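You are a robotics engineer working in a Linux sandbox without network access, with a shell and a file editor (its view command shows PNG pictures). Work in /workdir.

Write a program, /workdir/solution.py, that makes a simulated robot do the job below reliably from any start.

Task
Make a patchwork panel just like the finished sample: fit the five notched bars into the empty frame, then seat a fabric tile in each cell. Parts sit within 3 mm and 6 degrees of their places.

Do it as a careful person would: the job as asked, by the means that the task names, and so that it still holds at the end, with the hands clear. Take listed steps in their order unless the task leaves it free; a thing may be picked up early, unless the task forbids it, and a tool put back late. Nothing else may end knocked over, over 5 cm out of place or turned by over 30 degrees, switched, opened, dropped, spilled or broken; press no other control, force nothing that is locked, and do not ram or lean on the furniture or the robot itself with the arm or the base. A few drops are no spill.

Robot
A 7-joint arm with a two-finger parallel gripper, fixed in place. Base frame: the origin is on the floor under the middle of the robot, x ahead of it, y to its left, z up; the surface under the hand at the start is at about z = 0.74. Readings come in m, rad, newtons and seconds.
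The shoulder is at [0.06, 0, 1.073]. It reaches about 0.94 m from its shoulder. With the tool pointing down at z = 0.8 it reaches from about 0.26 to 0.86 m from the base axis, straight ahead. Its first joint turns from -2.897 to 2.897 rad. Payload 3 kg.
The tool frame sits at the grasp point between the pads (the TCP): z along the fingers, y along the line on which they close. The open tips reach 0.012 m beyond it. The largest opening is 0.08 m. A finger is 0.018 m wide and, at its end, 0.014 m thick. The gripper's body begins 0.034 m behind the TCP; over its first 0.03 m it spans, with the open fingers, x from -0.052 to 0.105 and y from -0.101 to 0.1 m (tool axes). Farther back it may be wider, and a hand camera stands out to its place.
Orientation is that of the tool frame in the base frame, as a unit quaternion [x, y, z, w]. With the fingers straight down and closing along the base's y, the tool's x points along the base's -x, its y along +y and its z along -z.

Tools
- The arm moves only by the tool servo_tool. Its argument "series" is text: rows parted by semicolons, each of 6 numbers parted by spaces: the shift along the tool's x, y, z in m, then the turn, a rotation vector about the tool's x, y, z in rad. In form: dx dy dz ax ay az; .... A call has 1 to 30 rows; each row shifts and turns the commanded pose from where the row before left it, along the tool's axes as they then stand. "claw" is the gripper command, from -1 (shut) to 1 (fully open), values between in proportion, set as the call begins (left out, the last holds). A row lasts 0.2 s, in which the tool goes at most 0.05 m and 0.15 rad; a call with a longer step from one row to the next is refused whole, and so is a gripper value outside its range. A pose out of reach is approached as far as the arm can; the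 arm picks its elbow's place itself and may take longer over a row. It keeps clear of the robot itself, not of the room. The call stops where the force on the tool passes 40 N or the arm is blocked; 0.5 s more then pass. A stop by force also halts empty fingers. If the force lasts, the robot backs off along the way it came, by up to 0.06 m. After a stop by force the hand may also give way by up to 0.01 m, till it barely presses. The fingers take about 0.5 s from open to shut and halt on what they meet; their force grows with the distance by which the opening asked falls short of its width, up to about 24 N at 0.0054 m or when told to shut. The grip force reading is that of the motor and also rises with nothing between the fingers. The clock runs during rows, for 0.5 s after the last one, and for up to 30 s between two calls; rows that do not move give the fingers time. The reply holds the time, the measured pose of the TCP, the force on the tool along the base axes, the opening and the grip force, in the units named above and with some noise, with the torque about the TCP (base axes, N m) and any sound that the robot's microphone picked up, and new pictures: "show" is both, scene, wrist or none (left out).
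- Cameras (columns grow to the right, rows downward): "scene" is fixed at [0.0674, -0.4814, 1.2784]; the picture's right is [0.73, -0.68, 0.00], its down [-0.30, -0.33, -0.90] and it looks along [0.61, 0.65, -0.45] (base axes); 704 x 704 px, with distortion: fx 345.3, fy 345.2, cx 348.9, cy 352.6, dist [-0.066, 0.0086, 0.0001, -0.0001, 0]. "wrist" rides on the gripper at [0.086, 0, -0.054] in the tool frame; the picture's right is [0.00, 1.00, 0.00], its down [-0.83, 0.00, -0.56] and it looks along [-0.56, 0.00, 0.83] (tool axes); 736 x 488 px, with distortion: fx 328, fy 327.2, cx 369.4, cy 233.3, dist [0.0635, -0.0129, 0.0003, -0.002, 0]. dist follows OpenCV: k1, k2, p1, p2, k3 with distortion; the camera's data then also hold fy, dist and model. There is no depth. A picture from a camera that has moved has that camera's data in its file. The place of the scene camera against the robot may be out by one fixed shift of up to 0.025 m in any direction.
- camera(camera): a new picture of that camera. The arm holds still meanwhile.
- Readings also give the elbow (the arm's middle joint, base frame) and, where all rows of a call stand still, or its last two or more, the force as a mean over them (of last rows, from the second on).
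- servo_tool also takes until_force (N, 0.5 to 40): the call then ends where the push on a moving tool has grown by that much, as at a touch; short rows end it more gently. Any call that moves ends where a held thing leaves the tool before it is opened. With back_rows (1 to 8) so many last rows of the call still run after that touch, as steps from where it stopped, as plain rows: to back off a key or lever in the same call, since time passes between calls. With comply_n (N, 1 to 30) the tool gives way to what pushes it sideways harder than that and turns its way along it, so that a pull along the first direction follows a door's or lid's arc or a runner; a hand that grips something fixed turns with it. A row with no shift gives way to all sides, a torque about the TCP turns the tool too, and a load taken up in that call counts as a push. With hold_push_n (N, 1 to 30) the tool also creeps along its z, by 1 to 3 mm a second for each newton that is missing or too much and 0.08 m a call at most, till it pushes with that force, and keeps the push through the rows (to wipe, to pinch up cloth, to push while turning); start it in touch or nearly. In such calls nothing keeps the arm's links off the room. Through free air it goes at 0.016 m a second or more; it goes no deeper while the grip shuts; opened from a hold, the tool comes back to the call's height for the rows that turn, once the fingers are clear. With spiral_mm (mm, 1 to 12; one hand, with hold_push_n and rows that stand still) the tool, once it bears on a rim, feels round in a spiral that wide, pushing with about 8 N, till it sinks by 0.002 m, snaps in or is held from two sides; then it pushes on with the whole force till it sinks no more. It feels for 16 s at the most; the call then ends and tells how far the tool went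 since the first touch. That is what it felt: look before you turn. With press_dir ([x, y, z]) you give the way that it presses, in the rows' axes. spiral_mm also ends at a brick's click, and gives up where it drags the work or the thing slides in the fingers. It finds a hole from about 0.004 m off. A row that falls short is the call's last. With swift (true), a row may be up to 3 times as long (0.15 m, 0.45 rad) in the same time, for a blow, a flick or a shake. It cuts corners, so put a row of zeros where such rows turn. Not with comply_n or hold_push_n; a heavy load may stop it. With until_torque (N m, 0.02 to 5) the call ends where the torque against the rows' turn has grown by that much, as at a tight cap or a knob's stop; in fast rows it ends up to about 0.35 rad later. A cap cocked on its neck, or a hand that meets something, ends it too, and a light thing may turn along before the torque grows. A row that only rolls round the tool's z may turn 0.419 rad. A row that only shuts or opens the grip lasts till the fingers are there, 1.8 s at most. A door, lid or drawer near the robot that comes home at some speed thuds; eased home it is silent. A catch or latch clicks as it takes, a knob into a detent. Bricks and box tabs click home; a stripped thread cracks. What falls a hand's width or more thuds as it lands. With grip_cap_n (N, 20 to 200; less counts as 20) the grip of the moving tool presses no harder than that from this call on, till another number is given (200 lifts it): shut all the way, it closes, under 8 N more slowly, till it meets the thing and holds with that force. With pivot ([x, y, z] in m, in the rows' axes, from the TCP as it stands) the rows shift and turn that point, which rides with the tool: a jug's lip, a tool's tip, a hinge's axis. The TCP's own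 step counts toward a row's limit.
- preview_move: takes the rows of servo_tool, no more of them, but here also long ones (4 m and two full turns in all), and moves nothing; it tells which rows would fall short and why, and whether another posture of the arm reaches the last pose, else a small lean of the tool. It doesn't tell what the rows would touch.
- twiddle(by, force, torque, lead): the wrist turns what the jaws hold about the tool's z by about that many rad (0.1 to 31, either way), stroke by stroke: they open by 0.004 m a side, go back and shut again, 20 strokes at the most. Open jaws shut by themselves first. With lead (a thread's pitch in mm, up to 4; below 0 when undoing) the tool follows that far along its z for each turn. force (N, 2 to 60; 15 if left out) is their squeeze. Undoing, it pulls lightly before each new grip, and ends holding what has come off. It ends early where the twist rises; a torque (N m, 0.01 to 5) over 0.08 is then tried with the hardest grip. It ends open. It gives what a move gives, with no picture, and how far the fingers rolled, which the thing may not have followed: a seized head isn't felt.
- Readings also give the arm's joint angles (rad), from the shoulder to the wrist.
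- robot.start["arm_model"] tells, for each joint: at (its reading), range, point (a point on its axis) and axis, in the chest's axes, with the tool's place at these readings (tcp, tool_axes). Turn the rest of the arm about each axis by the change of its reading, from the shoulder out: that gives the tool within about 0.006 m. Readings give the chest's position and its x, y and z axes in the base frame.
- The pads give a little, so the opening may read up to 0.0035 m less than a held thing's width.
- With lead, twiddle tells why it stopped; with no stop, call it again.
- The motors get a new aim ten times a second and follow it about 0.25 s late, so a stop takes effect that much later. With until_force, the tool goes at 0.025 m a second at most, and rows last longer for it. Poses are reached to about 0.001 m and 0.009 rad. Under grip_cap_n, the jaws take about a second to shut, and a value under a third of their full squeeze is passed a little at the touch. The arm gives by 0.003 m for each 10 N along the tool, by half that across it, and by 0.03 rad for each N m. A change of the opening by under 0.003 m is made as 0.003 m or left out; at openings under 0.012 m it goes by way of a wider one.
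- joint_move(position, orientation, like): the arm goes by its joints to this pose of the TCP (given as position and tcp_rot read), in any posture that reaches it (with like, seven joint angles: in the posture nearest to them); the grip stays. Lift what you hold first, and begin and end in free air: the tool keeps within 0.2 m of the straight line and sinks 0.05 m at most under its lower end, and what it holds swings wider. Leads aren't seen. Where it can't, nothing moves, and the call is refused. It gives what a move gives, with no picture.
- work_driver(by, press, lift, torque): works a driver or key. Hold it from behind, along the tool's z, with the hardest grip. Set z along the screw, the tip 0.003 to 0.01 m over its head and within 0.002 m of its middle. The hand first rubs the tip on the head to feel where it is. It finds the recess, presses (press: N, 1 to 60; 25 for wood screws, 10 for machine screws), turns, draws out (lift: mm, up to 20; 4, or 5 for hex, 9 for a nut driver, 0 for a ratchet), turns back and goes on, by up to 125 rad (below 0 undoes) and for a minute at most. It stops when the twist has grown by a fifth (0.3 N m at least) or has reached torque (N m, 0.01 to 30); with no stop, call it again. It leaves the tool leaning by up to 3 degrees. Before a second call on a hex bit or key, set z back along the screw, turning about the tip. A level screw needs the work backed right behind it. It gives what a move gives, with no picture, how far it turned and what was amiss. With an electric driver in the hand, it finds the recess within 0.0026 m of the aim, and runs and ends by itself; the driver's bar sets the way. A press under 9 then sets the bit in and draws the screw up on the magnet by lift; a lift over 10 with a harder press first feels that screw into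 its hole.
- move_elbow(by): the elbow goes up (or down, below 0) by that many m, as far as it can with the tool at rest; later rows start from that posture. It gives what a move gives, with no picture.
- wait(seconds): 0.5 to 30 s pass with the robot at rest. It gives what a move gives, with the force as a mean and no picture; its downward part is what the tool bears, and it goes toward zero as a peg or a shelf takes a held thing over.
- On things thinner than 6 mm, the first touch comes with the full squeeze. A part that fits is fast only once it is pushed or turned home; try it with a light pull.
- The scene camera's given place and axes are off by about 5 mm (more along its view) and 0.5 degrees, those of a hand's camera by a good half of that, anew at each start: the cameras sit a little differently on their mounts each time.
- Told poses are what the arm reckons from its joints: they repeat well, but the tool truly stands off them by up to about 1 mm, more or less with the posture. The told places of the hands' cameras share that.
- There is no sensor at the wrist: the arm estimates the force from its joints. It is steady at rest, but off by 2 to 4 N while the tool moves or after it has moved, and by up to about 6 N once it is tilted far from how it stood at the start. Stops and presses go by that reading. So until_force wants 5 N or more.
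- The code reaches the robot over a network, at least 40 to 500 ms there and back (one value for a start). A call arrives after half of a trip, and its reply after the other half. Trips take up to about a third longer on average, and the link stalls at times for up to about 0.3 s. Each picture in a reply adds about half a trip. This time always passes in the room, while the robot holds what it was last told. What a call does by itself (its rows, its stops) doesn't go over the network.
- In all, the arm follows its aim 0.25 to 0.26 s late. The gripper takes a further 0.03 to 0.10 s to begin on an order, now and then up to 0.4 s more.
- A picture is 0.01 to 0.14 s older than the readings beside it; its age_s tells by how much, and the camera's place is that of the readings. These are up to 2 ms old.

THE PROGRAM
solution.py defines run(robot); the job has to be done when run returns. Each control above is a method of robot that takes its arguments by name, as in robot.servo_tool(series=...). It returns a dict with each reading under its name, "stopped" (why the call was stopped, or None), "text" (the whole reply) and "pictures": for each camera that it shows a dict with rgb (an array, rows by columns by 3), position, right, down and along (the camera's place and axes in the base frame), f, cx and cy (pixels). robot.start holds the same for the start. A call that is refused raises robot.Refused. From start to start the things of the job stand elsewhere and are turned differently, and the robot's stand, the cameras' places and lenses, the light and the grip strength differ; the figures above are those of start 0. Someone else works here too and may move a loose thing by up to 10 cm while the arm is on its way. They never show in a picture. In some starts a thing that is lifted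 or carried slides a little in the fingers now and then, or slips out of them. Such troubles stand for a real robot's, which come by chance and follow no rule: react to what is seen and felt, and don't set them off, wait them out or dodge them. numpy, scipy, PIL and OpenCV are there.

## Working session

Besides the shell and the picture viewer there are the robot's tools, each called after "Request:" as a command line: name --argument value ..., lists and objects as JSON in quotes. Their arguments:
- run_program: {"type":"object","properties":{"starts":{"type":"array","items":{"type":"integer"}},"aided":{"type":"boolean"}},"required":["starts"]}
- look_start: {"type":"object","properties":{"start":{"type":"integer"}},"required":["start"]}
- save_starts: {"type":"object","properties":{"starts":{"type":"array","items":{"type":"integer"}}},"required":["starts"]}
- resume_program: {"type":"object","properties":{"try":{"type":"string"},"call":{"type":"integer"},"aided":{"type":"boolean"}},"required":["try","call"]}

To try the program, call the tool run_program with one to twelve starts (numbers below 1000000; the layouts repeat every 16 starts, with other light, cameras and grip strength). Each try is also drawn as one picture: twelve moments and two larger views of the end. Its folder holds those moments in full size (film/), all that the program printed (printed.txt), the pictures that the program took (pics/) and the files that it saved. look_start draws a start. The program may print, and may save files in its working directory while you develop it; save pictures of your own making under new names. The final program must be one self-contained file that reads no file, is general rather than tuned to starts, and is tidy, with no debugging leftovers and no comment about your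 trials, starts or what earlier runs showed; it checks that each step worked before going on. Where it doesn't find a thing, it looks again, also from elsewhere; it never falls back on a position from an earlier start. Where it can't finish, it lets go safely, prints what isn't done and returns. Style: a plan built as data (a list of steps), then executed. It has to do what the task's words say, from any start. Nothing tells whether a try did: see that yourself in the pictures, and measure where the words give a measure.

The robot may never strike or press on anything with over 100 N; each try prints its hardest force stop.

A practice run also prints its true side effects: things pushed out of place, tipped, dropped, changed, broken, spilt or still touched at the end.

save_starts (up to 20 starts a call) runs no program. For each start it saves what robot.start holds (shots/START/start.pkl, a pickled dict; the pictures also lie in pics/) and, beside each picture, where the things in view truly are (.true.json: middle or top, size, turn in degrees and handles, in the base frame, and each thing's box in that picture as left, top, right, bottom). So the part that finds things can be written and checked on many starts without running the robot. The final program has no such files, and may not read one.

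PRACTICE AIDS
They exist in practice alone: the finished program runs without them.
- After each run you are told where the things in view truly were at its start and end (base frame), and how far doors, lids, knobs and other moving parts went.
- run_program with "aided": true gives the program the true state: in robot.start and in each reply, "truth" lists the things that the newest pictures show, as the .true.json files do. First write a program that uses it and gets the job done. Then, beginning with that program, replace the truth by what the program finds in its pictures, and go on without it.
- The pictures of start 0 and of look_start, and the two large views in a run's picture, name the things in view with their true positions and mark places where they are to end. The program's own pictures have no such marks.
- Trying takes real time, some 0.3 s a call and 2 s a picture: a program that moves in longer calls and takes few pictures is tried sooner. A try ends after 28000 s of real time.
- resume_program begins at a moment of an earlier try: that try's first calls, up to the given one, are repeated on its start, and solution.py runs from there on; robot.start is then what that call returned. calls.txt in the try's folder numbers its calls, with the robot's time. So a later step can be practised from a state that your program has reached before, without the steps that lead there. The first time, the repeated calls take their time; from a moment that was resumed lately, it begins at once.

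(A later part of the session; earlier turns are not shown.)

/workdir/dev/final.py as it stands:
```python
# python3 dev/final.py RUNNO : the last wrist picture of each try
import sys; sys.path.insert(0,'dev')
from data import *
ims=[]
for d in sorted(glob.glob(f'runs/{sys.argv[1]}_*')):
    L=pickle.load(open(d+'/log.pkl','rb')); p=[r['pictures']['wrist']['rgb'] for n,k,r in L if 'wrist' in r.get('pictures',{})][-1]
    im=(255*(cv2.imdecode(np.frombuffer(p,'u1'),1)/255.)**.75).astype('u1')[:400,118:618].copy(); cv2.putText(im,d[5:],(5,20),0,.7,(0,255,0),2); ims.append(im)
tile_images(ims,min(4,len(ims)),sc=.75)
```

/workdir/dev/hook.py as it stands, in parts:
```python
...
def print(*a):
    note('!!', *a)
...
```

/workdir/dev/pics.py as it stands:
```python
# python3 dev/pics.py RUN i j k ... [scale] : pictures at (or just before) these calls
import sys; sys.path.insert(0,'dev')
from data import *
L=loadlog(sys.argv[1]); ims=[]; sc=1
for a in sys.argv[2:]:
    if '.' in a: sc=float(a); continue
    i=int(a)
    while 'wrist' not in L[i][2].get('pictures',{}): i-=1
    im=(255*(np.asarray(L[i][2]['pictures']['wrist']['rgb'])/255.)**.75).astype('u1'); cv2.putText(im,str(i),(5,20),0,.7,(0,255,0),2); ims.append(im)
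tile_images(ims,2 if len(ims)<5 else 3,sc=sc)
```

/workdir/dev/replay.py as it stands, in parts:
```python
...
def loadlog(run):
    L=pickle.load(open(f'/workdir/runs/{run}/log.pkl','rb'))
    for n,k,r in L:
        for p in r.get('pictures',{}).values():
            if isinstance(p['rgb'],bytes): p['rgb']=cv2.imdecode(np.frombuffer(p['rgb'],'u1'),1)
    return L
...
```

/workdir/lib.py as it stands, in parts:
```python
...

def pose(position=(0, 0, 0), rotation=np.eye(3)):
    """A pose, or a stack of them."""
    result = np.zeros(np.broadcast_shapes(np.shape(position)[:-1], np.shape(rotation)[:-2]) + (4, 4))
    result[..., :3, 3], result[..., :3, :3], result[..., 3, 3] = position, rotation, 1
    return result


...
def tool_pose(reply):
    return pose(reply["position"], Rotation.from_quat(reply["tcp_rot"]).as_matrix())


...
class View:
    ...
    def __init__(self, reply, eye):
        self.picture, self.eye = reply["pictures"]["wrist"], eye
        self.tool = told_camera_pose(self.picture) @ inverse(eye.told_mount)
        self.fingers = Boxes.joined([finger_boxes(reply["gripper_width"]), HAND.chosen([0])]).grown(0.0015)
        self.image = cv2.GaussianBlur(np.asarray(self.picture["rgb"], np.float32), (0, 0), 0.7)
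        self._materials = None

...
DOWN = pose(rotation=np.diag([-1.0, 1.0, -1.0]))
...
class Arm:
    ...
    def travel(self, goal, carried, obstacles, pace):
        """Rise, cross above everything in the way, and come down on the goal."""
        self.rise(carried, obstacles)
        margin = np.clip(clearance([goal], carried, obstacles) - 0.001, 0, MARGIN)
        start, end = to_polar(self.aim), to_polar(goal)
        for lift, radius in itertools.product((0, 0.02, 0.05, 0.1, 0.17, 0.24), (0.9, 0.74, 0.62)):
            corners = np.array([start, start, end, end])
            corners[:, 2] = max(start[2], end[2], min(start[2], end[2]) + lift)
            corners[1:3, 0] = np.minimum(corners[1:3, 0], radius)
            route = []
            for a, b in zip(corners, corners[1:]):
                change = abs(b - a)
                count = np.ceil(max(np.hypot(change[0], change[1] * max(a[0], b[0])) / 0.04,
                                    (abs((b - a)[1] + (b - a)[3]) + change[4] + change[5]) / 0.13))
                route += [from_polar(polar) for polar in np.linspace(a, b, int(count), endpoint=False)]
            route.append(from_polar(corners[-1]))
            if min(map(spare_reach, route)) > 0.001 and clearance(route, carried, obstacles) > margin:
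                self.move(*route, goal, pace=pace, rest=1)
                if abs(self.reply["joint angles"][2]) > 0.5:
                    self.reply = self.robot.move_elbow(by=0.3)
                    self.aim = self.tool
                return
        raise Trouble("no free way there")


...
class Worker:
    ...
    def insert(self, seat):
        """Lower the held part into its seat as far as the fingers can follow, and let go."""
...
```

```bash
cd /workdir; cat > /tmp/l.py <<'E'
import sys; sys.path.insert(0,'dev')
from data import *
L=loadlog('025_start19')
for i in range(376,394):
    n,k,r=L[i]
    rows=k.get('series','').split(';')
    print(i,n,len(rows),{a:b for a,b in k.items() if a!='series'},np.round(r['position'],4),np.round(Rotation.from_matrix((tool_pose(r)@DOWN)[:3,:3]).as_euler('ZYX',degrees=True)),r['force'],r['gripper_width'],np.round(r['joint angles'],2),r['elbow'])
print(L[383][2]['text']); print(L[386][2]['text'])
print(L[383][1]['series'].replace(';','\n'))
E
python3 /tmp/l.py; cat runs/025_start19/printed.txt | tail -20
```

```text
376 servo_tool 2 {} [ 0.5221 -0.0113  0.7991] [ 41. -29. -11.] [-0.2, -2.1, -0.5] 0.0632 [-0.26  0.38  0.27  2.36  2.46  0.13 -3.14] [0.2509, -0.027, 1.337]
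377 servo_tool 2 {} [ 0.5222 -0.0113  0.7991] [ 40. -29. -10.] [0.0, -1.4, -1.1] 0.0632 [-0.26  0.38  0.28  2.36  2.45  0.11 -3.11] [0.2511, -0.027, 1.336]
378 servo_tool 7 {'until_force': 10} [ 0.5228 -0.0112  0.775 ] [ 40. -29. -10.] [-1.5, -1.4, 0.4] 0.0632 [-0.16  0.44  0.17  2.34  2.49  0.17 -3.14] [0.2682, -0.019, 1.3239]
379 servo_tool 2 {'claw': -1.0} [ 0.5229 -0.0111  0.7747] [ 40. -29. -10.] [-1.5, -1.6, 0.5] 0.0486 [-0.16  0.44  0.17  2.34  2.49  0.17 -3.14] [0.2692, -0.0188, 1.3241]
380 servo_tool 3 {} [ 0.5225 -0.0112  0.7869] [ 40. -29. -10.] [-1.3, -2.7, -1.5] 0.0486 [-0.18  0.41  0.2   2.35  2.46  0.15 -3.1 ] [0.2601, -0.019, 1.331]
381 servo_tool 2 {} [ 0.5218 -0.0116  0.8248] [ 40. -29. -10.] [0.3, -1.5, -1.1] 0.0486 [-0.26  0.31  0.31  2.4   2.3   0.09 -2.92] [0.2311, -0.0188, 1.351]
382 servo_tool 1 {'show': 'wrist'} [ 0.5225 -0.0111  0.8249] [ 40. -29. -10.] [0.2, -2.0, -0.7] 0.0486 [-0.26  0.31  0.31  2.4   2.3   0.08 -2.92] [0.2311, -0.0188, 1.351]
383 servo_tool 21 {} [ 0.4772 -0.0009  0.8251] [ 40. -72. -11.] [0.4, -1.1, 0.9] 0.0486 [-0.59  0.31  0.27  2.77  2.32  1.15 -3.21] [0.217, -0.078, 1.3492]
384 servo_tool 8 {} [ 0.477  -0.0002  0.8547] [ 41. -73. -12.] [-1.1, -2.3, -2.3] 0.0486 [-0.58  0.19  0.29  2.82  2.31  1.14 -3.14] [0.189, -0.057, 1.3679]
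385 servo_tool 5 {} [ 0.4773 -0.0009  0.8273] [ 40. -72. -11.] [0.7, -0.2, 1.8] 0.0486 [-0.58  0.31  0.26  2.78  2.31  1.16 -3.2 ] [0.216, -0.077, 1.3501]
386 servo_tool 8 {} [0.4765 0.0012 0.8262] [ 40. -73. -11.] [-1.4, -1.1, -2.9] 0.0486 [-0.58  0.32  0.26  2.78  2.32  1.18 -3.22] [0.2181, -0.078, 1.3479]
387 servo_tool 8 {} [0.4754 0.0012 0.8252] [ 38. -72.  -9.] [-2.5, 0.4, -1.1] 0.0483 [-0.57  0.31  0.27  2.78  2.35  1.15 -3.21] [0.2171, -0.075, 1.35]
388 servo_tool 8 {} [0.4746 0.0006 0.8245] [ 36. -71.  -9.] [1.7, 1.4, 0.7] 0.0483 [-0.57  0.3   0.27  2.78  2.37  1.14 -3.21] [0.2152, -0.073, 1.351]
389 servo_tool 8 {} [0.4737 0.0011 0.8235] [ 35. -70.  -8.] [-0.6, 1.8, 0.8] 0.0483 [-0.56  0.29  0.28  2.79  2.4   1.11 -3.2 ] [0.214, -0.0701, 1.353]
390 servo_tool 8 {} [ 0.4704 -0.0008  0.8184] [ 32. -67.  -7.] [1.9, 1.9, 1.8] 0.0479 [-0.55  0.28  0.29  2.79  2.46  1.05 -3.21] [0.212, -0.065, 1.3552]
391 servo_tool 20 {'until_force': 8} [ 0.4688 -0.0029  0.8132] [ 30. -66.  -7.] [-2.1, -0.4, -1.5] 0.0479 [-0.54  0.29  0.29  2.79  2.49  1.04 -3.22] [0.2141, -0.066, 1.3529]
392 servo_tool 2 {'claw': 0.5974999999999999} [ 0.4666 -0.004   0.81  ] [ 28. -64.  -6.] [-1.2, -0.1, -1.8] 0.0581 [-0.54  0.29  0.3   2.79  2.53  1.02 -3.22] [0.2141, -0.064, 1.3539]
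393 servo_tool 4 {} [ 0.468  -0.0036  0.8867] [ 28. -65.  -6.] [-2.1, -1.9, -2.1] 0.0479 [-0.5  -0.05  0.35  2.88  2.5   0.88 -2.97] [0.127, -0.005, 1.3929]
clock: 752.1
position: [0.4772, -0.0009, 0.8251]
tcp_rot: [-0.223, 0.777, 0.128, 0.575]
force: [0.4, -1.1, 0.9]
torque: [-0.03, -0.12, 0.41]
gripper_width: 0.0486
gripper_force: 40.2
joint angles: [-0.586, 0.314, 0.271, 2.772, 2.316, 1.154, -3.211]
elbow: [0.217, -0.078, 1.3492]
joints allow a turn about the tool's z of: [6.283, -0.349]
chest position: [-0.0001, -0.0001, 1.0729]
chest axes: [[1.0, 0.0, 0.0001], [0.0, 1.0, 0.0], [-0.0001, 0.0, 1.0]]
stops so far: 1, the hardest at 40 N
stopped in row 21: the force on the tool passed its limit at 40 N (the readings are from after the stop); the commanded pose is now the measured one
clock: 758.6
position: [0.4765, 0.0012, 0.8262]
tcp_rot: [-0.22, 0.772, 0.128, 0.582]
force: [-1.4, -1.1, -2.9]
torque: [0.06, -0.53, 0.24]
gripper_width: 0.0486
gripper_force: 39.9
joint angles: [-0.579, 0.319, 0.262, 2.777, 2.32, 1.18, -3.218]
elbow: [0.2181, -0.078, 1.3479]
joints allow a turn about the tool's z of: [6.283, -0.349]
chest position: [-0.0009, 0.0008, 1.0731]
chest axes: [[1.0, 0.0, 0.0009], [0.0, 1.0, -0.0009], [-0.0009, 0.0009, 1.0]]
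stops so far: 3, the hardest at 40 N
stopped in row 1: the force on the tool passed its limit at 40 N (the readings are from after the stop); the commanded pose is now the measured one
-0.006903 -0.002296 -0.012477 0.000000 -0.000000 -0.000000
 -0.006903 -0.002296 -0.012477 -0.000000 -0.000000 0.000000
 -0.006903 -0.002296 -0.012477 0.000000 -0.000000 -0.000000
 0.001755 0.002492 -0.001430 0.000484 -0.054233 0.009720
 0.001699 0.002474 -0.001524 0.000484 -0.054233 0.009720
 0.001651 0.002441 -0.001622 0.000453 -0.054217 0.009813
 0.001584 0.002425 -0.001711 0.000453 -0.054217 0.009813
 0.001524 0.002393 -0.001804 0.000424 -0.054199 0.009910
 0.001448 0.002377 -0.001885 0.000424 -0.054199 0.009910
 0.001378 0.002346 -0.001971 0.000399 -0.054180 0.010009
 0.001292 0.002332 -0.002044 0.000399 -0.054180 0.010009
 0.001212 0.002302 -0.002122 0.000376 -0.054161 0.010112
 0.001119 0.002289 -0.002186 0.000376 -0.054161 0.010112
 0.001029 0.002260 -0.002256 0.000357 -0.054142 0.010216
 0.000929 0.002249 -0.002310 0.000357 -0.054142 0.010216
 0.000832 0.002222 -0.002369 0.000342 -0.054121 0.010322
 0.000725 0.002214 -0.002412 0.000342 -0.054121 0.010322
 0.015917 0.000940 0.004853 -0.000000 0.000000 -0.000000
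 0.015917 0.000940 0.004853 -0.000000 0.000000 0.000000
 0.015917 0.000940 0.004853 -0.000000 0.000000 -0.000000
 0.000000 0.000000 0.000000 0.000000 0.000000 0.000000
```

```bash
cd /workdir; python3 dev/pics.py 025_start19 364 375 382 384
```

```text
(no output)
```

```bash
cd /workdir; awk '$1>=862 && $1<=895' runs/025_start30/trace.txt | cut -c1-220; python3 - <<'E'
import sys; sys.path.insert(0,'dev')
from data import *
L=loadlog('025_start30')
for i in range(873,880):
    n,k,r=L[i]
    rows=k.get('series','').split(';')
    print(i,n,len(rows),{a:b for a,b in k.items() if a!='series'},np.round(r['position'],4),r['force'],r['gripper_width'],r['stopped'])
E
python3 dev/final.py 025
```

```text
 862 fit yellow
 862  pick yellow(0.572 -0.498 0.740 10) grip([ 0.  0. 26.] o64 ypr[90.  0.  0.])
 874   measure_held -> 0.98 w46.9 [0.0 0.0 -4.2 | -13 -0 1]
 874  insert
 875   STOP stopped in row 18: the held thing left the tool [-0.7, -3.5, 1.7] 0.0227
 875 !! yellow tile in row 2, column 4: the arm was stopped: stopped in row 18: the held thing left the tool; the commanded pose is now the measured one
 875 recover
 875  take_stock
 875  park
 877 !! yellow tile in row 2, column 4: the part has slipped out
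 877 recover
 877  forget yellow(0.710 -0.244 0.790 2)
 877  take_stock
 877   search
 887    add_any_part yellow
 887    add_any_part -> yellow(0.704 -0.247 0.740 -87) astray False
 887 fit yellow
 887  pick yellow(0.704 -0.247 0.740 -87) grip([ 0.  0. 26.] o64 ypr[180.   0.   0.])
873 servo_tool 2 {} [ 0.5727 -0.499   0.8174] [0.2, -1.2, -1.1] 0.0472 None
874 servo_tool 1 {'show': 'wrist'} [ 0.5728 -0.499   0.8173] [0.3, -1.2, -1.2] 0.0469 None
875 servo_tool 23 {} [ 0.7117 -0.2181  0.8199] [-0.7, -3.5, 1.7] 0.0227 stopped in row 18: the held thing left the tool; the commanded pose is now the measured one
876 servo_tool 5 {} [ 0.7097 -0.2447  0.8212] [-0.1, -2.4, -1.2] 0.0 None
877 servo_tool 1 {'show': 'wrist'} [ 0.7096 -0.2448  0.8211] [-0.1, -2.3, -1.2] 0.0 None
878 servo_tool 7 {} [ 0.7144 -0.2285  0.8952] [1.7, -4.6, -0.5] 0.0 None
879 servo_tool 1 {'show': 'wrist'} [ 0.7144 -0.2286  0.8951] [1.6, -4.6, -0.6] 0.0 None
```

```bash
cd /workdir; cat src/c_view.py src/d_fit.py
```

```text
# ------------------------------------------------------------------ pictures

OTHER, TABLE, DARK, WOOD, CREAM, RED, YELLOW, BLUE, HIDDEN = range(9)


def tool_pose(reply):
    return pose(reply["position"], Rotation.from_quat(reply["tcp_rot"]).as_matrix())


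def told_camera_pose(picture):
    axes = np.array([picture["right"], picture["down"], picture["along"]]).T
    return pose(picture["position"], Rotation.from_matrix(axes).as_matrix())


class Eye:
    """What is known about the hand camera: its mount and the table's tint in it."""

    def __init__(self, reply):
        self.told_mount = inverse(tool_pose(reply)) @ told_camera_pose(reply["pictures"]["wrist"])
        self.mount = self.told_mount.copy()
        self.tint = np.zeros(2)

    def learn_tint(self, views):
        """The commonest colour within reach of the arm is the table's."""
        spots = grid(np.arange(0.3, 0.9, 0.01), np.arange(-0.4, 0.4, 0.01), [TABLE_Z])
        tints = np.concatenate([view.sample(view.chroma(), spots[view.shows(spots)]) for view in views])
        counts, a, b = np.histogram2d(*tints.T, bins=100, range=[(-1, 1), (-1, 1)])
        i, j = np.unravel_index(cv2.GaussianBlur(counts, (0, 0), 1).argmax(), counts.shape)
        self.tint = np.median(tints[np.hypot(*(tints - (a[i] + 0.01, b[j] + 0.01)).T) < 0.08], axis=0)


class View:
    """A picture of the hand camera with the pose that it was taken from."""

    def __init__(self, reply, eye):
        self.picture, self.eye = reply["pictures"]["wrist"], eye
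        self.tool = told_camera_pose(self.picture) @ inverse(eye.told_mount)
        self.fingers = Boxes.joined([finger_boxes(reply["gripper_width"]), HAND.chosen([0])]).grown(0.0015)
        self.image = cv2.GaussianBlur(np.asarray(self.picture["rgb"], np.float32), (0, 0), 0.7)
        self._materials = None

    @property
    def camera(self):
        return self.tool @ self.eye.mount

    def project(self, points):
        local = apply(inverse(self.camera), points)
        depth = np.maximum(local[..., 2], 1e-4)
        x, y = local[..., 0] / depth, local[..., 1] / depth
        k1, k2, p1, p2, k3 = self.picture.get("dist", np.zeros(5))
        r2 = np.minimum(x * x + y * y, 2.5)
        radial = 1 + r2 * (k1 + r2 * (k2 + r2 * k3))
        xy = np.clip(x * y, -2, 2)
        u = x * radial + 2 * p1 * xy + p2 * (r2 + 2 * np.minimum(x * x, 2.5))
        v = y * radial + 2 * p2 * xy + p1 * (r2 + 2 * np.minimum(y * y, 2.5))
        return np.stack([self.picture["f"] * u + self.picture["cx"],
                         self.picture.get("fy", self.picture["f"]) * v + self.picture["cy"]], -1)

    def shows(self, points, screens=NOTHING, border=3):
        """Which points are in the picture and hidden neither by the fingers nor by the screens."""
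        pixels = self.project(points)
        seen = ((pixels > border) & (pixels < np.array(self.image.shape[1::-1]) - 1 - border)).all(1)
        blocks = Boxes.joined([self.fingers.moved(self.tool), screens])
        seen[seen] = ~blocks.hide(self.camera[:3, 3], points[seen])
        return seen

    def sample(self, image, points):
        pixels = np.rint(self.project(points)).astype(int)
        return image[np.clip(pixels[..., 1], 0, image.shape[0] - 1), np.clip(pixels[..., 0], 0, image.shape[1] - 1)]

    def chroma(self):
        """log(red / green) and log(blue / green): these hardly change with the shade."""
        logs = np.log(cv2.GaussianBlur(self.image, (0, 0), 0.8) + 8)
        return logs[..., ::2] - logs[..., 1:2]

    def materials(self, screens):
        """For each pixel its material; HIDDEN at the border, the fingers and the screens."""
        if self._materials is None:
            a, b = np.moveaxis(self.chroma() - self.eye.tint, 2, 0)
            warmth, pink, glaring = a - b, a + b, self.image[..., 1] > 210
            rules = {RED: (a > 0.75) & (b > -0.55), YELLOW: b < np.where(glaring, -0.65, -0.95), BLUE: warmth < -0.3,
                     TABLE: (abs(warmth) < 0.16) & (abs(pink) < 0.14), DARK: (warmth > 0.2) & (pink > -0.02) & ~glaring,
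                     WOOD: warmth > 0.56, CREAM: (warmth > 0.3) | glaring}
            self._materials = np.select(list(rules.values()), list(rules), OTHER).astype(np.uint8)
        result, camera = self._materials.copy(), self.camera
        result[[0, -1]] = result[:, [0, -1]] = HIDDEN
        for points in Boxes.joined([self.fingers.moved(self.tool), screens]).lattice(9):
            local = apply(inverse(camera), points)
            points = points[np.hypot(local[:, 0], local[:, 1]) < 3 * local[:, 2]]
            if len(points):
                cv2.fillConvexPoly(result, cv2.convexHull(np.int32(np.rint(self.project(points)))), HIDDEN)
        return result

    def faces(self, points):
        """Which points of the table lie near enough and steeply enough below the camera."""
        offset = self.camera[:3, 3] - points
        return np.hypot(offset[..., 0], offset[..., 1]) < 1.25 * offset[..., 2]


# ------------------------------------------------------------ fitting shapes

# How far a pose may be off: shifts along, then turns about the body's x, y, z.
ON_TABLE = np.array([0.01, 0.01, 1e-5, 1e-5, 1e-5, 0.2])
NEAR_TABLE = np.array([0.01, 0.01, 0.001, 0.004, 0.004, 0.2])
ANYWHERE = np.array([0.01, 0.01, 0.005, 0.03, 0.03, 0.2])
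PROFILE_STEP = 0.5


def visible_edges(body, view, screens):
    """The body's edge samples that show in the view: their weights, pixels and
    directions there, and how far they move across these as the body moves."""
    shape, matrix = body.shape, body.pose_in(view)
    ray = unit(apply(inverse(matrix), view.camera[:3, 3]) - shape.point)
    first, second = (ray * shape.first).sum(1), (ray * shape.second).sum(1)
    outline = (first > 0) != (second > 0)
    crease = (np.minimum(first, second) > 0.2) & (not shape.outline_only)
    middle, grazing = unit(shape.first + shape.second), unit(np.cross(shape.tangent, ray))
    grazing *= np.sign((grazing * middle).sum(1))[:, None]
    local = shape.point + shape.rounding * (np.where(outline[:, None], grazing, middle) - shape.first - shape.second)
    blocks = Boxes.joined([screens.grown(-0.0004), shape.boxes.moved(matrix).grown(-0.0004 - shape.rounding / 2)])
    used = (outline | crease) & (abs((ray * shape.tangent).sum(1)) < 0.96)
    front, back = np.where(first[:, None] > 0, (shape.first, shape.second), (shape.second, shape.first))
    on_face = shape.point + 0.0015 * unit(front * (front * back).sum(1, keepdims=True) - back)
    for points in (local, on_face):
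        used[used] = view.shows(apply(matrix, points[used]), blocks)
    local = local[used]
    pixels = view.project(apply(matrix, local))
    slopes = np.stack([view.project(apply(matrix, local + 1e-5 * axis)) - pixels for axis in np.eye(3)], 2) / 1e-5
    along = unit(np.einsum("nij,nj->ni", slopes, shape.tangent[used]))
    shift = np.einsum("ni,nij->nj", along[:, ::-1] * (-1, 1), slopes)
    return shape.weight[used], pixels, along, np.c_[shift, np.cross(local, shift)]


def contrast_across(view, pixels, along, offsets):
    if not len(pixels):
        return np.zeros((0, len(offsets)))
    line = pixels[:, None] + offsets[:, None] * along[:, None, ::-1] * (-1, 1)
    profile = sum(cv2.remap(view.image, np.float32(line + side * along[:, None]), None, cv2.INTER_LINEAR,
                            borderMode=cv2.BORDER_REPLICATE) for side in (-1.5, 0, 1.5)) / 3
    brightness = np.linalg.norm(profile.mean(1), axis=1)[:, None] + 40
    return np.linalg.norm(np.gradient(profile, PROFILE_STEP, axis=1), axis=2) / brightness


class Trace:
    """A body's edges in some views, with the contrast found across each of them."""

    def __init__(self, body, views, screens, reach):
        weights, pixels, along, jacobians = zip(*(visible_edges(body, view, screens) for view in views))
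        self.weight, self.jacobian = np.concatenate(weights), np.concatenate(jacobians)
        count = int(np.ceil(reach(self.jacobian) / PROFILE_STEP)) + 2
        self.offsets = PROFILE_STEP * np.arange(-count, count + 1)
        self.contrast = np.concatenate([contrast_across(*edges, self.offsets) for edges in zip(views, pixels, along)])

    def nearest_edges(self):
        """For each sample: the offset of the likeliest edge in pixels, and whether there is one."""
        before, here, after = self.contrast[:, :-2], self.contrast[:, 1:-1], self.contrast[:, 2:]
        offsets = self.offsets[1:-1]
        score = np.where((here > before) & (here >= after), here, 0) * np.exp(-(offsets / offsets[-1]) ** 2)
        rows, best = np.arange(len(score)), score.argmax(1)
        a, b, c = before[rows, best], here[rows, best], after[rows, best]
        found = (score[rows, best] > 0) & (b > 0.018)
        return offsets[best] + PROFILE_STEP * np.where(found, (a - c) / np.minimum(a - 2 * b + c, -1e-9) / 2, 0), found


def search_once(body, views, screens, spans):
    """Move the body to the pose within the spans (a twist) whose edges meet the most contrast.

    The range is cut in three along each axis, again and again, keeping the
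    pieces that could still hold the best pose.  Returns the evidence for it.
    """
    trace = Trace(body, views, screens, lambda jacobian: min(80, np.max(abs(jacobian) @ spans, initial=1)))
    if len(trace.weight) < 12:
        return 0.0
    some = slice(None, None, 1 + len(trace.weight) // 300)
    jacobian = trace.jacobian[some] / PROFILE_STEP
    evidence = (trace.contrast / (trace.contrast + 0.12) - 0.17)[some] * trace.weight[some, None]
    twists, rows, middle = np.zeros((1, 6)), np.arange(len(jacobian)), len(trace.offsets) // 2
    while True:
        cut = abs(jacobian).max(0) * spans > 1
        spans = np.where(cut, spans / 3, 0)
        twists = (twists[:, None] + 2 * spans * grid(*((0, -1, 1) if axis else [0] for axis in cut))).reshape(-1, 6)
        radii, bound = np.int32(abs(jacobian) @ spans), evidence.copy()
        for radius in np.unique(radii):
            bound[radii == radius] = cv2.dilate(evidence[radii == radius], np.ones((1, 2 * radius + 1), np.uint8))
        votes = bound[rows, np.clip(np.rint(twists @ jacobian.T).astype(int) + middle, 0, 2 * middle)].sum(1)
        twists = twists[np.argsort(-votes, kind="stable")[:200]]
        if not cut.any():
            body.pose = body.pose @ twist_pose(twists[0])
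            return votes.max() * some.step


def search_pose(body, views, screens, spans):
    """Search widely, then closely, since the edges' motion is only taken as linear."""
    search_once(body, views, screens, spans)
    return search_once(body, views, screens, 0.25 * spans)


def refine_pose(body, views, screens, leeway):
    """Fit the body's edges to the picture; returns the share of them that were found in place."""
    start = body.pose
    for pixels in (4, 3, 2, 2):
        trace = Trace(body, views, screens, lambda _: pixels)
        offsets, found = trace.nearest_edges()
        if found.sum() < 12:
            body.pose = start
            return 0.0
        jacobian, offsets = trace.jacobian[found], offsets[found]
        drift, twist, stiffness = pose_twist(inverse(start) @ body.pose), np.zeros(6), np.diag(4 / leeway ** 2)
        for scale in np.geomspace(pixels / 2, pixels / 5, 6):
            weighted = jacobian.T / (1 + ((offsets - jacobian @ twist) / scale) ** 2)
            twist = np.linalg.solve(weighted @ jacobian + stiffness, weighted @ offsets - stiffness @ drift)
        body.pose = body.pose @ twist_pose(twist)
    return np.sum(abs(offsets - jacobian @ twist) < 1) / len(found)


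def fit_pose(body, view, screens, leeway=ON_TABLE, shift=0.006, turn=0.05):
    """Search over the table's plane, then refine; returns the share of edges found in place."""
    search_pose(body, [view], screens, np.array([shift, shift, 0, 0, 0, turn]))
    return refine_pose(body, [view], screens, leeway)


def calibrate_mount(eye, frame, views, screens):
    """Find the camera's mount and the frame's pose on which views from several sides agree."""
    def unpack(x):
        return eye.told_mount @ twist_pose(x[:6]), flat_pose(x[6], x[7], TABLE_Z, x[8])

    def errors(x):
        mount, place = unpack(x)
        misfits = [pose_twist(inverse(place) @ tool @ mount @ seen) / np.repeat([0.0004, 0.002], 3)
                   for tool, seen in sightings]
        return np.concatenate([*misfits, x[:6] / np.repeat([0.004, 0.006], 3)])

    for shift, turn in ((0.02, 0.04), (0.01, 0.03), (0.003, 0.01)):
        sightings = []
        for view in views:
            seen = Body(frame.kind, frame.pose)
            search_pose(seen, [view], screens, np.array([shift, shift, 0.7 * shift, 0, 0, turn]))
            if refine_pose(seen, [view], screens, ANYWHERE) > 0.75:
                sightings.append((view.tool, inverse(view.camera) @ seen.pose))
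        if sightings:
            guess = np.r_[np.zeros(6), frame.xy, yaw_of(frame.pose)]
            eye.mount, frame.pose = unpack(least_squares(errors, guess, x_scale=0.001, loss="soft_l1").x)
    if len(sightings) < max(4, 0.7 * len(views)):
        raise Trouble("the views of the frame do not agree")
```

```bash
cd /workdir; cat src/e_find.py src/e_stray.py src/e_table.py
```

```text
# ------------------------------------------------------------ finding things

def likeness(*materials, partly=()):
    """For each material, how much it speaks for a probe's being in the right place."""
    scores = np.zeros(HIDDEN + 1)
    scores[list(partly)], scores[list(materials)], scores[HIDDEN] = 0.6, 1.0, 0.55
    return scores


def outline_points(length, width, z, count):
    share = np.linspace(-0.5, 0.5, count)
    return np.r_[grid(share * length, (-width / 2, width / 2), z), grid((-length / 2, length / 2), share[1:-1] * width, z)]


class Template:
    """Groups of probe points on and around a thing, each with the materials that it should show."""

    def __init__(self, groups, yaws, step, seeds, accept, leeway=ON_TABLE):
        self.yaws, self.step, self.seeds, self.accept, self.leeway = yaws, step, seeds, accept, leeway
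        self.points = np.concatenate([points for points, _ in groups])
        self.likeness = np.concatenate([np.tile(scores, (len(points), 1)) for points, scores in groups])
        self.weights = np.concatenate([np.full(len(points), 1 / len(points)) for points, _ in groups])

    def scores(self, view, materials, places, stride=1):
        """How well the thing would fit the picture at each place (x, y, yaw), from 0 to 1."""
        x, y, z = self.points[::stride].T
        c, s = np.cos(places[:, 2:]), np.sin(places[:, 2:])
        points = np.stack(np.broadcast_arrays(places[:, :1] + c * x - s * y, places[:, 1:2] + s * x + c * y, TABLE_Z + z), -1)
        matches = self.likeness[::stride][np.arange(len(x)), view.sample(materials, points)]
        return matches @ self.weights[::stride] / self.weights[::stride].sum()

    def best_place(self, view, screens):
        """The best score in this view, with its pose."""
        materials = view.materials(screens)
        spots = grid(np.arange(0.15, 1.05, self.step), np.arange(-0.8, 0.8, self.step), [TABLE_Z + self.points[0, 2]])
        spots = spots[view.faces(spots) | (self.seeds is None)]
        spots = spots[np.isin(view.sample(materials, spots), self.seeds or range(HIDDEN))]
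        if not len(spots):
            return 0.0, np.eye(4)
        places = np.c_[np.repeat(spots[:, :2], len(self.yaws), 0), np.tile(self.yaws, len(spots))]
        for stride, keep in ((13, 3000), (1, 1)):
            scores = np.concatenate([self.scores(view, materials, part, stride)
                                     for part in np.array_split(places, 1 + len(places) // 20000)])
            places = places[np.argsort(-scores)[:keep]]
        places = places + grid(*[np.linspace(-1, 1, 9)] * 3) * (self.step, self.step, self.yaws[1] - self.yaws[0])
        scores = self.scores(view, materials, places)
        x, y, yaw = places[scores > scores.max() - 0.004].mean(0)
        return scores.max(), flat_pose(x, y, TABLE_Z, yaw)


def cell_pose(column, row):
    """A tile's place, seen from the frame."""
    return flat_pose((column - (COLUMNS - 1) / 2) * PITCH, (row - (ROWS - 1) / 2) * PITCH, FRAME_FLOOR)


def make_templates():
    bare, dark, wood = likeness(TABLE), likeness(DARK, partly=[WOOD, CREAM]), likeness(WOOD, partly=[DARK, CREAM])
    fabric, solid = likeness(RED, YELLOW, BLUE, CREAM, partly=[WOOD, DARK, OTHER]), likeness(*range(DARK, HIDDEN))
    half_turn, across = np.radians(np.arange(-90, 90, 6)), np.linspace(-0.5, 0.5, 5)
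    rim = outline_points(FRAME_LENGTH - 0.014, FRAME_WIDTH - 0.014, [FRAME_HEIGHT], 14)
    cells = np.concatenate([apply(cell_pose(*cell), grid((-0.012, 0.012), (-0.012, 0.012), [TILE_BROW]))
                            for cell in grid(range(COLUMNS), range(ROWS))])
    templates = {
        "easel": Template([(apply(PANEL_ON_EASEL, cells), fabric), (apply(PANEL_ON_EASEL, rim[rim[:, 1] > -0.08]), dark),
                           (grid([0.008], np.linspace(-0.11, 0.11, 12), [0.035]), wood),
                           (apply(PANEL_ON_EASEL, grid(lattice_lines(COLUMNS), across * 0.1, [FRAME_HEIGHT])), wood)],
                          np.radians(np.arange(-60, 61, 6)), 0.012, None, 0.8, ANYWHERE / 2),
        "frame": Template([(cells, solid), (rim, dark),
                           (outline_points(FRAME_LENGTH + 0.04, FRAME_WIDTH + 0.04, [0.012], 12), bare)],
                          half_turn, 0.01, list(range(DARK, HIDDEN)), 0.83, NEAR_TABLE),
        "rack": Template([(grid(across * 0.1, across * 0.15, [RACK_PLATE]), wood),
                          (outline_points(RACK_WIDTH - 0.008, RACK_LENGTH - 0.008, [RACK_PLATE], 12), wood),
                          (outline_points(RACK_WIDTH + 0.03, RACK_LENGTH + 0.03, [0.01], 12), bare)],
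                         half_turn, 0.008, [WOOD, DARK], 0.8),
        "red": Template([(outline_points(0.043, 0.043, (0.002, 0.02), 4), fabric),
                         (grid(across * 0.03, across * 0.03, [TILE_BROW]), fabric),
                         (outline_points(0.078, 0.078, [0.012], 6), bare)],
                        np.radians(np.arange(-45, 45, 10)), 0.005, [RED, YELLOW, BLUE, CREAM], 0.8)}
    for kind, length in BAR_LENGTH.items():
        along = np.linspace(-0.48, 0.48, 20) * length
        ends = grid((-1, 1), (-1, 0, 1), [1]) * (length / 2, 0.002, 0.006)
        templates[kind] = Template([(grid(along, [0], (0.004, 0.007)), wood), (ends * (0.95, 1, 1), wood),
                                    (grid(along, (-0.018, 0.018), [0.007]), bare), (ends * (1.15, 1, 1), bare)],
                                   np.radians(np.arange(-90, 90, 2.5)), 0.004, [WOOD], 0.8, NEAR_TABLE)
    return {**dict.fromkeys(TILE_KINDS, templates["red"]), **templates}


TEMPLATES = make_templates()


def read_tile(matrix, views, screens=NOTHING):
    """The kind of the tile at this pose and the pose turned to suit it, or (None, pose)."""
    spots = grid(*[np.linspace(-0.019, 0.019, 10)] * 2, [TILE_BROW + 0.001])
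    seen = np.array([view.sample(view.materials(screens), apply(matrix, spots)) for view in views])
    visible = (seen != HIDDEN).sum(0)
    if (visible > 0).mean() < 0.7:
        return None, matrix
    spots, seen, visible = spots[visible > 0], seen[:, visible > 0], visible[visible > 0]
    red, yellow, blue, pale = (np.isin(seen, materials).sum(0) / visible
                               for materials in (RED, YELLOW, BLUE, (CREAM, WOOD, DARK, OTHER)))
    scores = [(share.mean(), kind, 0) for share, kind in zip((red, yellow, blue), TILE_KINDS)]
    for turns in range(4):
        side = spots @ flat_pose(0, 0, 0, turns * QUARTER)[:3, :3] @ (1, 1, 0)
        scores.append((min(blue[side > 0.002].mean(), pale[side < -0.002].mean()), "two-colour", turns))
    score, kind, turns = max(scores)
    return (kind if score > 0.5 else None), matrix @ flat_pose(0, 0, 0, turns * QUARTER)


def looks_right(body, view, screens):
    """Edges alone do not tell one tile from another, nor a bar from one that lies a notch farther on."""
    if not body.is_bar:
        return body.kind not in TILE_KINDS or read_tile(body.pose, [view])[0] == body.kind
    along = np.arange(-0.16, 0.16, 0.001)
    lines = apply(body.pose, grid((-0.016, 0, 0.016), along, [0.7 * BAR_HEIGHT])[:, [1, 0, 2]])
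    left, middle, right = view.sample(view.materials(screens), lines).reshape(3, -1)
    beyond, strip = abs(along) - body.size[0] / 2, (middle == WOOD) & (left == TABLE) & (right == TABLE)
    return np.sum(middle[beyond < -0.002] == TABLE) < 6 and np.sum(strip[abs(beyond - 0.025) < 0.01]) < 12


def bounds_of(bodies):
    """Few boxes that cover the bodies, to screen them off in a picture."""
    groups = []
    for body in bodies:
        boxes = body.shape.boxes
        if body.kind != "easel":
            corners = boxes.lattice().reshape(-1, 3)
            boxes = Boxes.spanning(np.c_[corners.min(0), corners.max(0)])
        groups.append(boxes.moved(body.pose).grown(0.002))
    return Boxes.joined(groups)


# -------------------------------------------------------- parts that have fallen

LEAST_POINTS = 150


def relief(views, spot):
    """Points on what stands round the spot, found by sweeping a plane upward.

    The first view is the middle one; of two opposite views the better match
    counts, since a point may be hidden from one of them.
    """
    def picture(view, points):
        pixels = np.float32(view.project(points)).reshape(len(steps), len(steps), 2)
        return cv2.remap(np.log(view.image + 20), pixels, None, cv2.INTER_LINEAR)

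    def on_rays(heights):
        return ground + (eye - ground) * np.reshape(heights, (-1, 1)) / (eye[2] - TABLE_Z)

    steps, heights = np.arange(-0.18, 0.18, 0.0012), np.arange(0, 0.085, 0.0015)
    ground, eye = grid(spot[0] + steps, spot[1] + steps, [TABLE_Z]), views[0].camera[:3, 3]
    reference, costs = picture(views[0], ground), []
    for height in heights:
        differences = [picture(view, on_rays(height)) - reference for view in views[1:]]
        errors = [cv2.blur(abs(change - 0.7 * cv2.blur(change, (9, 9))).sum(2), (5, 5)) for change in differences]
        costs.append((np.minimum(errors[0], errors[2]) + np.minimum(errors[1], errors[3])).ravel())
    costs = np.array(costs)
    best, materials = costs.argmin(0), views[0].sample(views[0].materials(NOTHING), ground)
    rival = np.where(abs(heights[:, None] - heights[best]) > 0.007, costs, np.inf).min(0)
    sure = (costs.min(0) < 0.7 * rival) & (materials != TABLE) & (materials != HIDDEN)
    return on_rays(heights[best])[sure]


def bar_guesses(bar, points):
    """Poses for the bar's middle on the line that runs through the most points, at any roll."""
    length, random = bar.size[0], np.random.default_rng(0)
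    lines = [np.linalg.norm(np.cross(points - a, unit(b - a)), axis=1) < 0.008 for a, b in random.choice(points, (300, 2))]
    points = points[max(lines, key=lambda line: line.sum() * (not line.all()))]
    middle = points.mean(0)
    along = np.linalg.svd(points - middle, full_matrices=False)[2][0]
    across = unit(np.cross(UP, along))
    low, high = np.percentile((points - middle) @ along, (0.5, 99.5))
    places = [(low + high) / 2] if abs(high - low - length) < 0.02 else [low + length / 2, high - length / 2]
    return [pose(middle + place * along - 0.004 * UP, np.c_[along, across, np.cross(along, across)]) @ rolled(roll)
            for place in places for roll in np.radians(range(0, 360, 30))]


def tile_guesses(tile, points, eye):
    """Poses for the tile's middle that lay its surface through the densest clump of points, top toward the eye."""
    block, points = Boxes.spanning(np.outer(tile.size, (-0.5, 0.5))), points[::1 + len(points) // 1000]
    points = points[max((np.linalg.norm(points - point, axis=1) < 0.045 for point in points), key=np.sum)]
    found, kept = [], []
    for turn in Rotation.from_euler("ZY", grid(range(0, 360, 30), (10, 50, 80)), degrees=True).as_matrix():
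        start = pose(np.median(points, 0) - 0.6 * UP * (abs(turn[2]) @ block.half[0]), turn)
        fit = least_squares(lambda twist: block.moved(start @ twist_pose(twist)).distances(points), np.zeros(6),
                            x_scale=np.repeat((0.01, 0.3), 3), loss="cauchy", f_scale=0.0015, max_nfev=25)
        found.append((fit.cost, start @ twist_pose(fit.x)))
    for _, matrix in sorted(found, key=lambda item: item[0]):
        if all(abs(block.moved(other).distances(block.moved(matrix).lattice()[0])).max() > 0.004 for other in kept):
            kept.append(matrix if apply(inverse(matrix), eye)[2] > 0 else matrix @ rolled(np.pi))
    return kept[:8]


def locate(kind, points, views, screens):
    """A part of this kind that explains the points and the pictures, however it lies, or None."""
    points = points[(screens.distances(points) > 0.005) & (points[:, 2] > TABLE_Z + 0.004)]
    if len(points) < LEAST_POINTS:
        return None
    part, rated = Body(kind, np.eye(4)), []
    spans = np.array([0.015, 0.004, 0.004, 0.25, 0.03, 0.03] if part.is_bar else [0.003] * 3 + [0.07] * 3)
    for guess in bar_guesses(part, points) if part.is_bar else tile_guesses(part, points, views[0].camera[:3, 3]):
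        part.pose = guess @ inverse(part.middle)
        search_pose(part, views, screens, spans)
        share, explained = refine_pose(part, views, screens, spans), np.sum(boxes_of([part]).distances(points) < 0.004)
        if share > 0.65 and explained > LEAST_POINTS:
            rated.append((explained * share ** 3, part.pose))
    if not rated:
        return None
    part.pose = max(rated, key=lambda item: item[0])[1]
    if not part.is_bar:
        top, part.pose = read_tile(part.pose, views)
        part.kind = top or kind
        if not top:
            part.pose = part.pose @ part.middle @ rolled(np.pi) @ inverse(part.middle)
    return part


# ------------------------------------------------------------ the work table

class Scene:
    """What stands on the table, kept up to date from each look at it."""

    def __init__(self):
        self.bodies, self.last_seen = [], {}

    def all_of(self, *kinds):
        return [body for body in self.bodies if body.kind in kinds]

    def besides(self, *bodies):
        return [body for body in self.bodies if body not in bodies]

    def forget(self, body):
        self.bodies.remove(body)
        self.last_seen[body.kind] = body.xy

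    def update(self, views, *measured):
        self.revise(views, *measured)
        self.add_upright_parts(views)

    def revise(self, views, *measured):
        """Measure the known things again, forget those that have left, and find the large ones."""
        for body in self.besides(*measured):
            if body.seat is None and not body.held and not self.confirm(body, views):
                self.forget(body)
        for kind in ("easel", "frame", "rack"):
            if not self.all_of(kind):
                if kind == "rack":
                    self.bodies = [body for body in self.bodies if not body.is_racked]
                self.discover(kind, views)
        for frame in self.all_of("frame"):
            self.set_frame(frame.pose)

    def add_upright_parts(self, views):
        for rack in self.all_of("rack"):
            for slot in range(-2, 3):
                self.read_slot(rack, slot, views)
        for kind in (*BAR_LENGTH, TILE_KINDS[0]):
            while self.discover(kind, views):
                pass

    def add_any_part(self, kind, points, views):
        """Add a part of this kind that shows in the relief, however it lies."""
        part = locate(kind, points, views, boxes_of(self.bodies))
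        if part:
            in_rack = part.is_bar and any(abs(wrap(yaw_of(part.pose) - yaw_of(rack.pose), np.pi)) < 0.03 and
                                          np.linalg.norm(part.xy - rack.xy) < RACK_LENGTH / 2 for rack in self.all_of("rack"))
            footing = next(footings(part))[0]
            level = levelled(part.pose @ footing, TABLE_Z + in_rack * RACK_SEAT) @ inverse(footing)
            is_level = tilt_of(part.pose @ footing) < 0.2 and abs(misfit(part, part.pose, level)[1]).max() < 0.003
            part.pose, part.is_astray = level if is_level else part.pose, not is_level or footing[2, 2] < 0.5
            self.bodies.append(part)

    def set_frame(self, matrix):
        """Move the frame, with the parts in it, to this pose; it looks the same from both ends."""
        placed = [body for body in self.bodies if body.seat is not None]
        if placed and abs(wrap(yaw_of(matrix @ placed[0].seat) - yaw_of(placed[0].pose))) > QUARTER:
            matrix = matrix @ flat_pose(0, 0, 0, np.pi)
        self.all_of("frame")[0].pose = matrix
        for body in placed:
            body.pose = matrix @ body.seat

    def facing(self, body, views, least=0.5):
        """The views that show much of the body from a useful side, the best one first."""
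        points, rated = apply(body.pose, body.shape.point), []
        screens = boxes_of([easel for easel in self.all_of("easel") if easel is not body])
        for view in views:
            share = view.shows(points, screens).mean()
            if share > least and (body.kind == "easel" or view.faces(body.pose[:3, 3])):
                rated.append((np.linalg.norm(view.camera[:3, 3] - body.pose[:3, 3]) / share ** 2, view))
        return [view for _, view in sorted(rated, key=lambda item: item[0])]

    def measure(self, body, view):
        """Fit the body to the picture; returns whether it is there."""
        others = [other for other in self.besides(body) if not other.held]
        if body.is_astray:
            trial = Body(body.kind, body.pose)
            search_pose(trial, [view], boxes_of(others), np.repeat([0.002, 0.02], 3))
            return refine_pose(trial, [view], boxes_of(others), np.repeat([0.002, 0.03], 3)) > 0.6
        for slide in (0, 0.04, -0.04, 0.08, -0.08) if body.is_bar else [0]:
            trial = Body(body.kind, body.pose @ pose((slide, 0, 0)))
            for along in (0.02, 0.012) if body.is_bar else [0.005]:
                search_pose(trial, [view], boxes_of(others), np.array([along, 0.005, 0, 0, 0, 0.05]))
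            if (refine_pose(trial, [view], boxes_of(others), TEMPLATES[body.kind].leeway) > 0.6
                    and looks_right(trial, view, bounds_of(others))):
                body.pose = levelled(trial.pose, body.pose[2, 3])
                return True
        return False

    def confirm(self, body, views):
        """False if the pictures show that the body is not where it was."""
        if body.kind == "easel":
            return True
        for view in self.facing(body, views, 0.9)[:1]:
            return self.measure(body, view)
        inside = body.shape.boxes.moved(body.pose).grown(-0.003).lattice(3).reshape(-1, 3)
        seen = np.concatenate([view.sample(view.materials(NOTHING), inside) for view in views])
        return np.sum(seen == TABLE) < 0.3 * np.sum(seen != HIDDEN) + 5

    def discover(self, kind, views):
        """Add the thing of this kind that best explains what is left in the pictures."""
        known = [body for body in self.bodies if not body.held and (kind != "frame" or body.seat is None)]
        template, screens = TEMPLATES[kind], bounds_of(known)
        accept = 0.92 if len(self.all_of(kind)) >= BAR_COUNT.get(kind, np.inf) else template.accept
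        for _ in range(3):
            score, matrix = max((template.best_place(view, screens) for view in views), key=lambda found: found[0])
            if score < accept:
                break
            body, others = Body(kind, matrix), boxes_of(known)
            near, share = self.facing(body, views), 0.0
            for view in near[:3]:
                body.pose = matrix
                share = fit_pose(body, view, others, template.leeway, max(template.step, 0.008), template.yaws[1] - template.yaws[0])
                if share > 0.5:
                    break
            if share > 0.5 and kind in TILE_KINDS:
                body.kind, body.pose = read_tile(body.pose, near[:2])
            if share > 0.5 and body.kind:
                body.pose = levelled(body.pose, TABLE_Z)
                self.bodies.append(body)
                return True
            screens = Boxes.joined([screens, bounds_of([Body(kind, matrix)])])
        return False

    def read_slot(self, rack, slot, views):
        """Tell from how far wood runs along a slot of the rack whether a new bar lies in it."""
        seat, views = rack.pose @ flat_pose(0, slot * RACK_PITCH, RACK_SEAT), self.facing(rack, views)
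        if any(body.is_bar and not body.held and np.linalg.norm(body.xy - seat[:2, 3]) < RACK_PITCH / 2 for body in self.bodies):
            return
        outward, ends = np.arange(0.07, 0.15, 0.001), {}
        for view, side in itertools.product(views, (-1, 1)):
            seen = view.sample(view.materials(NOTHING), apply(seat, grid(side * outward, [0], [BAR_HEIGHT / 2])))
            beyond = np.argmax(~np.isin(seen, (WOOD, DARK, CREAM)))
            if seen[beyond] in (TABLE, OTHER):
                ends[side] = min(ends.get(side, 1), outward[beyond])
        length = 2 * np.mean(list(ends.values())) if ends else 0
        if length > BAR_LENGTH["short"] - 0.004:
            bar = Body("long" if length > BAR_LENGTH["long"] - 0.01 else "short", seat)
            views, others = self.facing(bar, views)[:1], boxes_of(self.bodies)
            if views:
                search_pose(bar, views, others, np.array([0.015, 0.002, 0, 0, 0, 0]))
                if refine_pose(bar, views, others, ON_TABLE) > 0.5:
                    self.bodies.append(bar)
```

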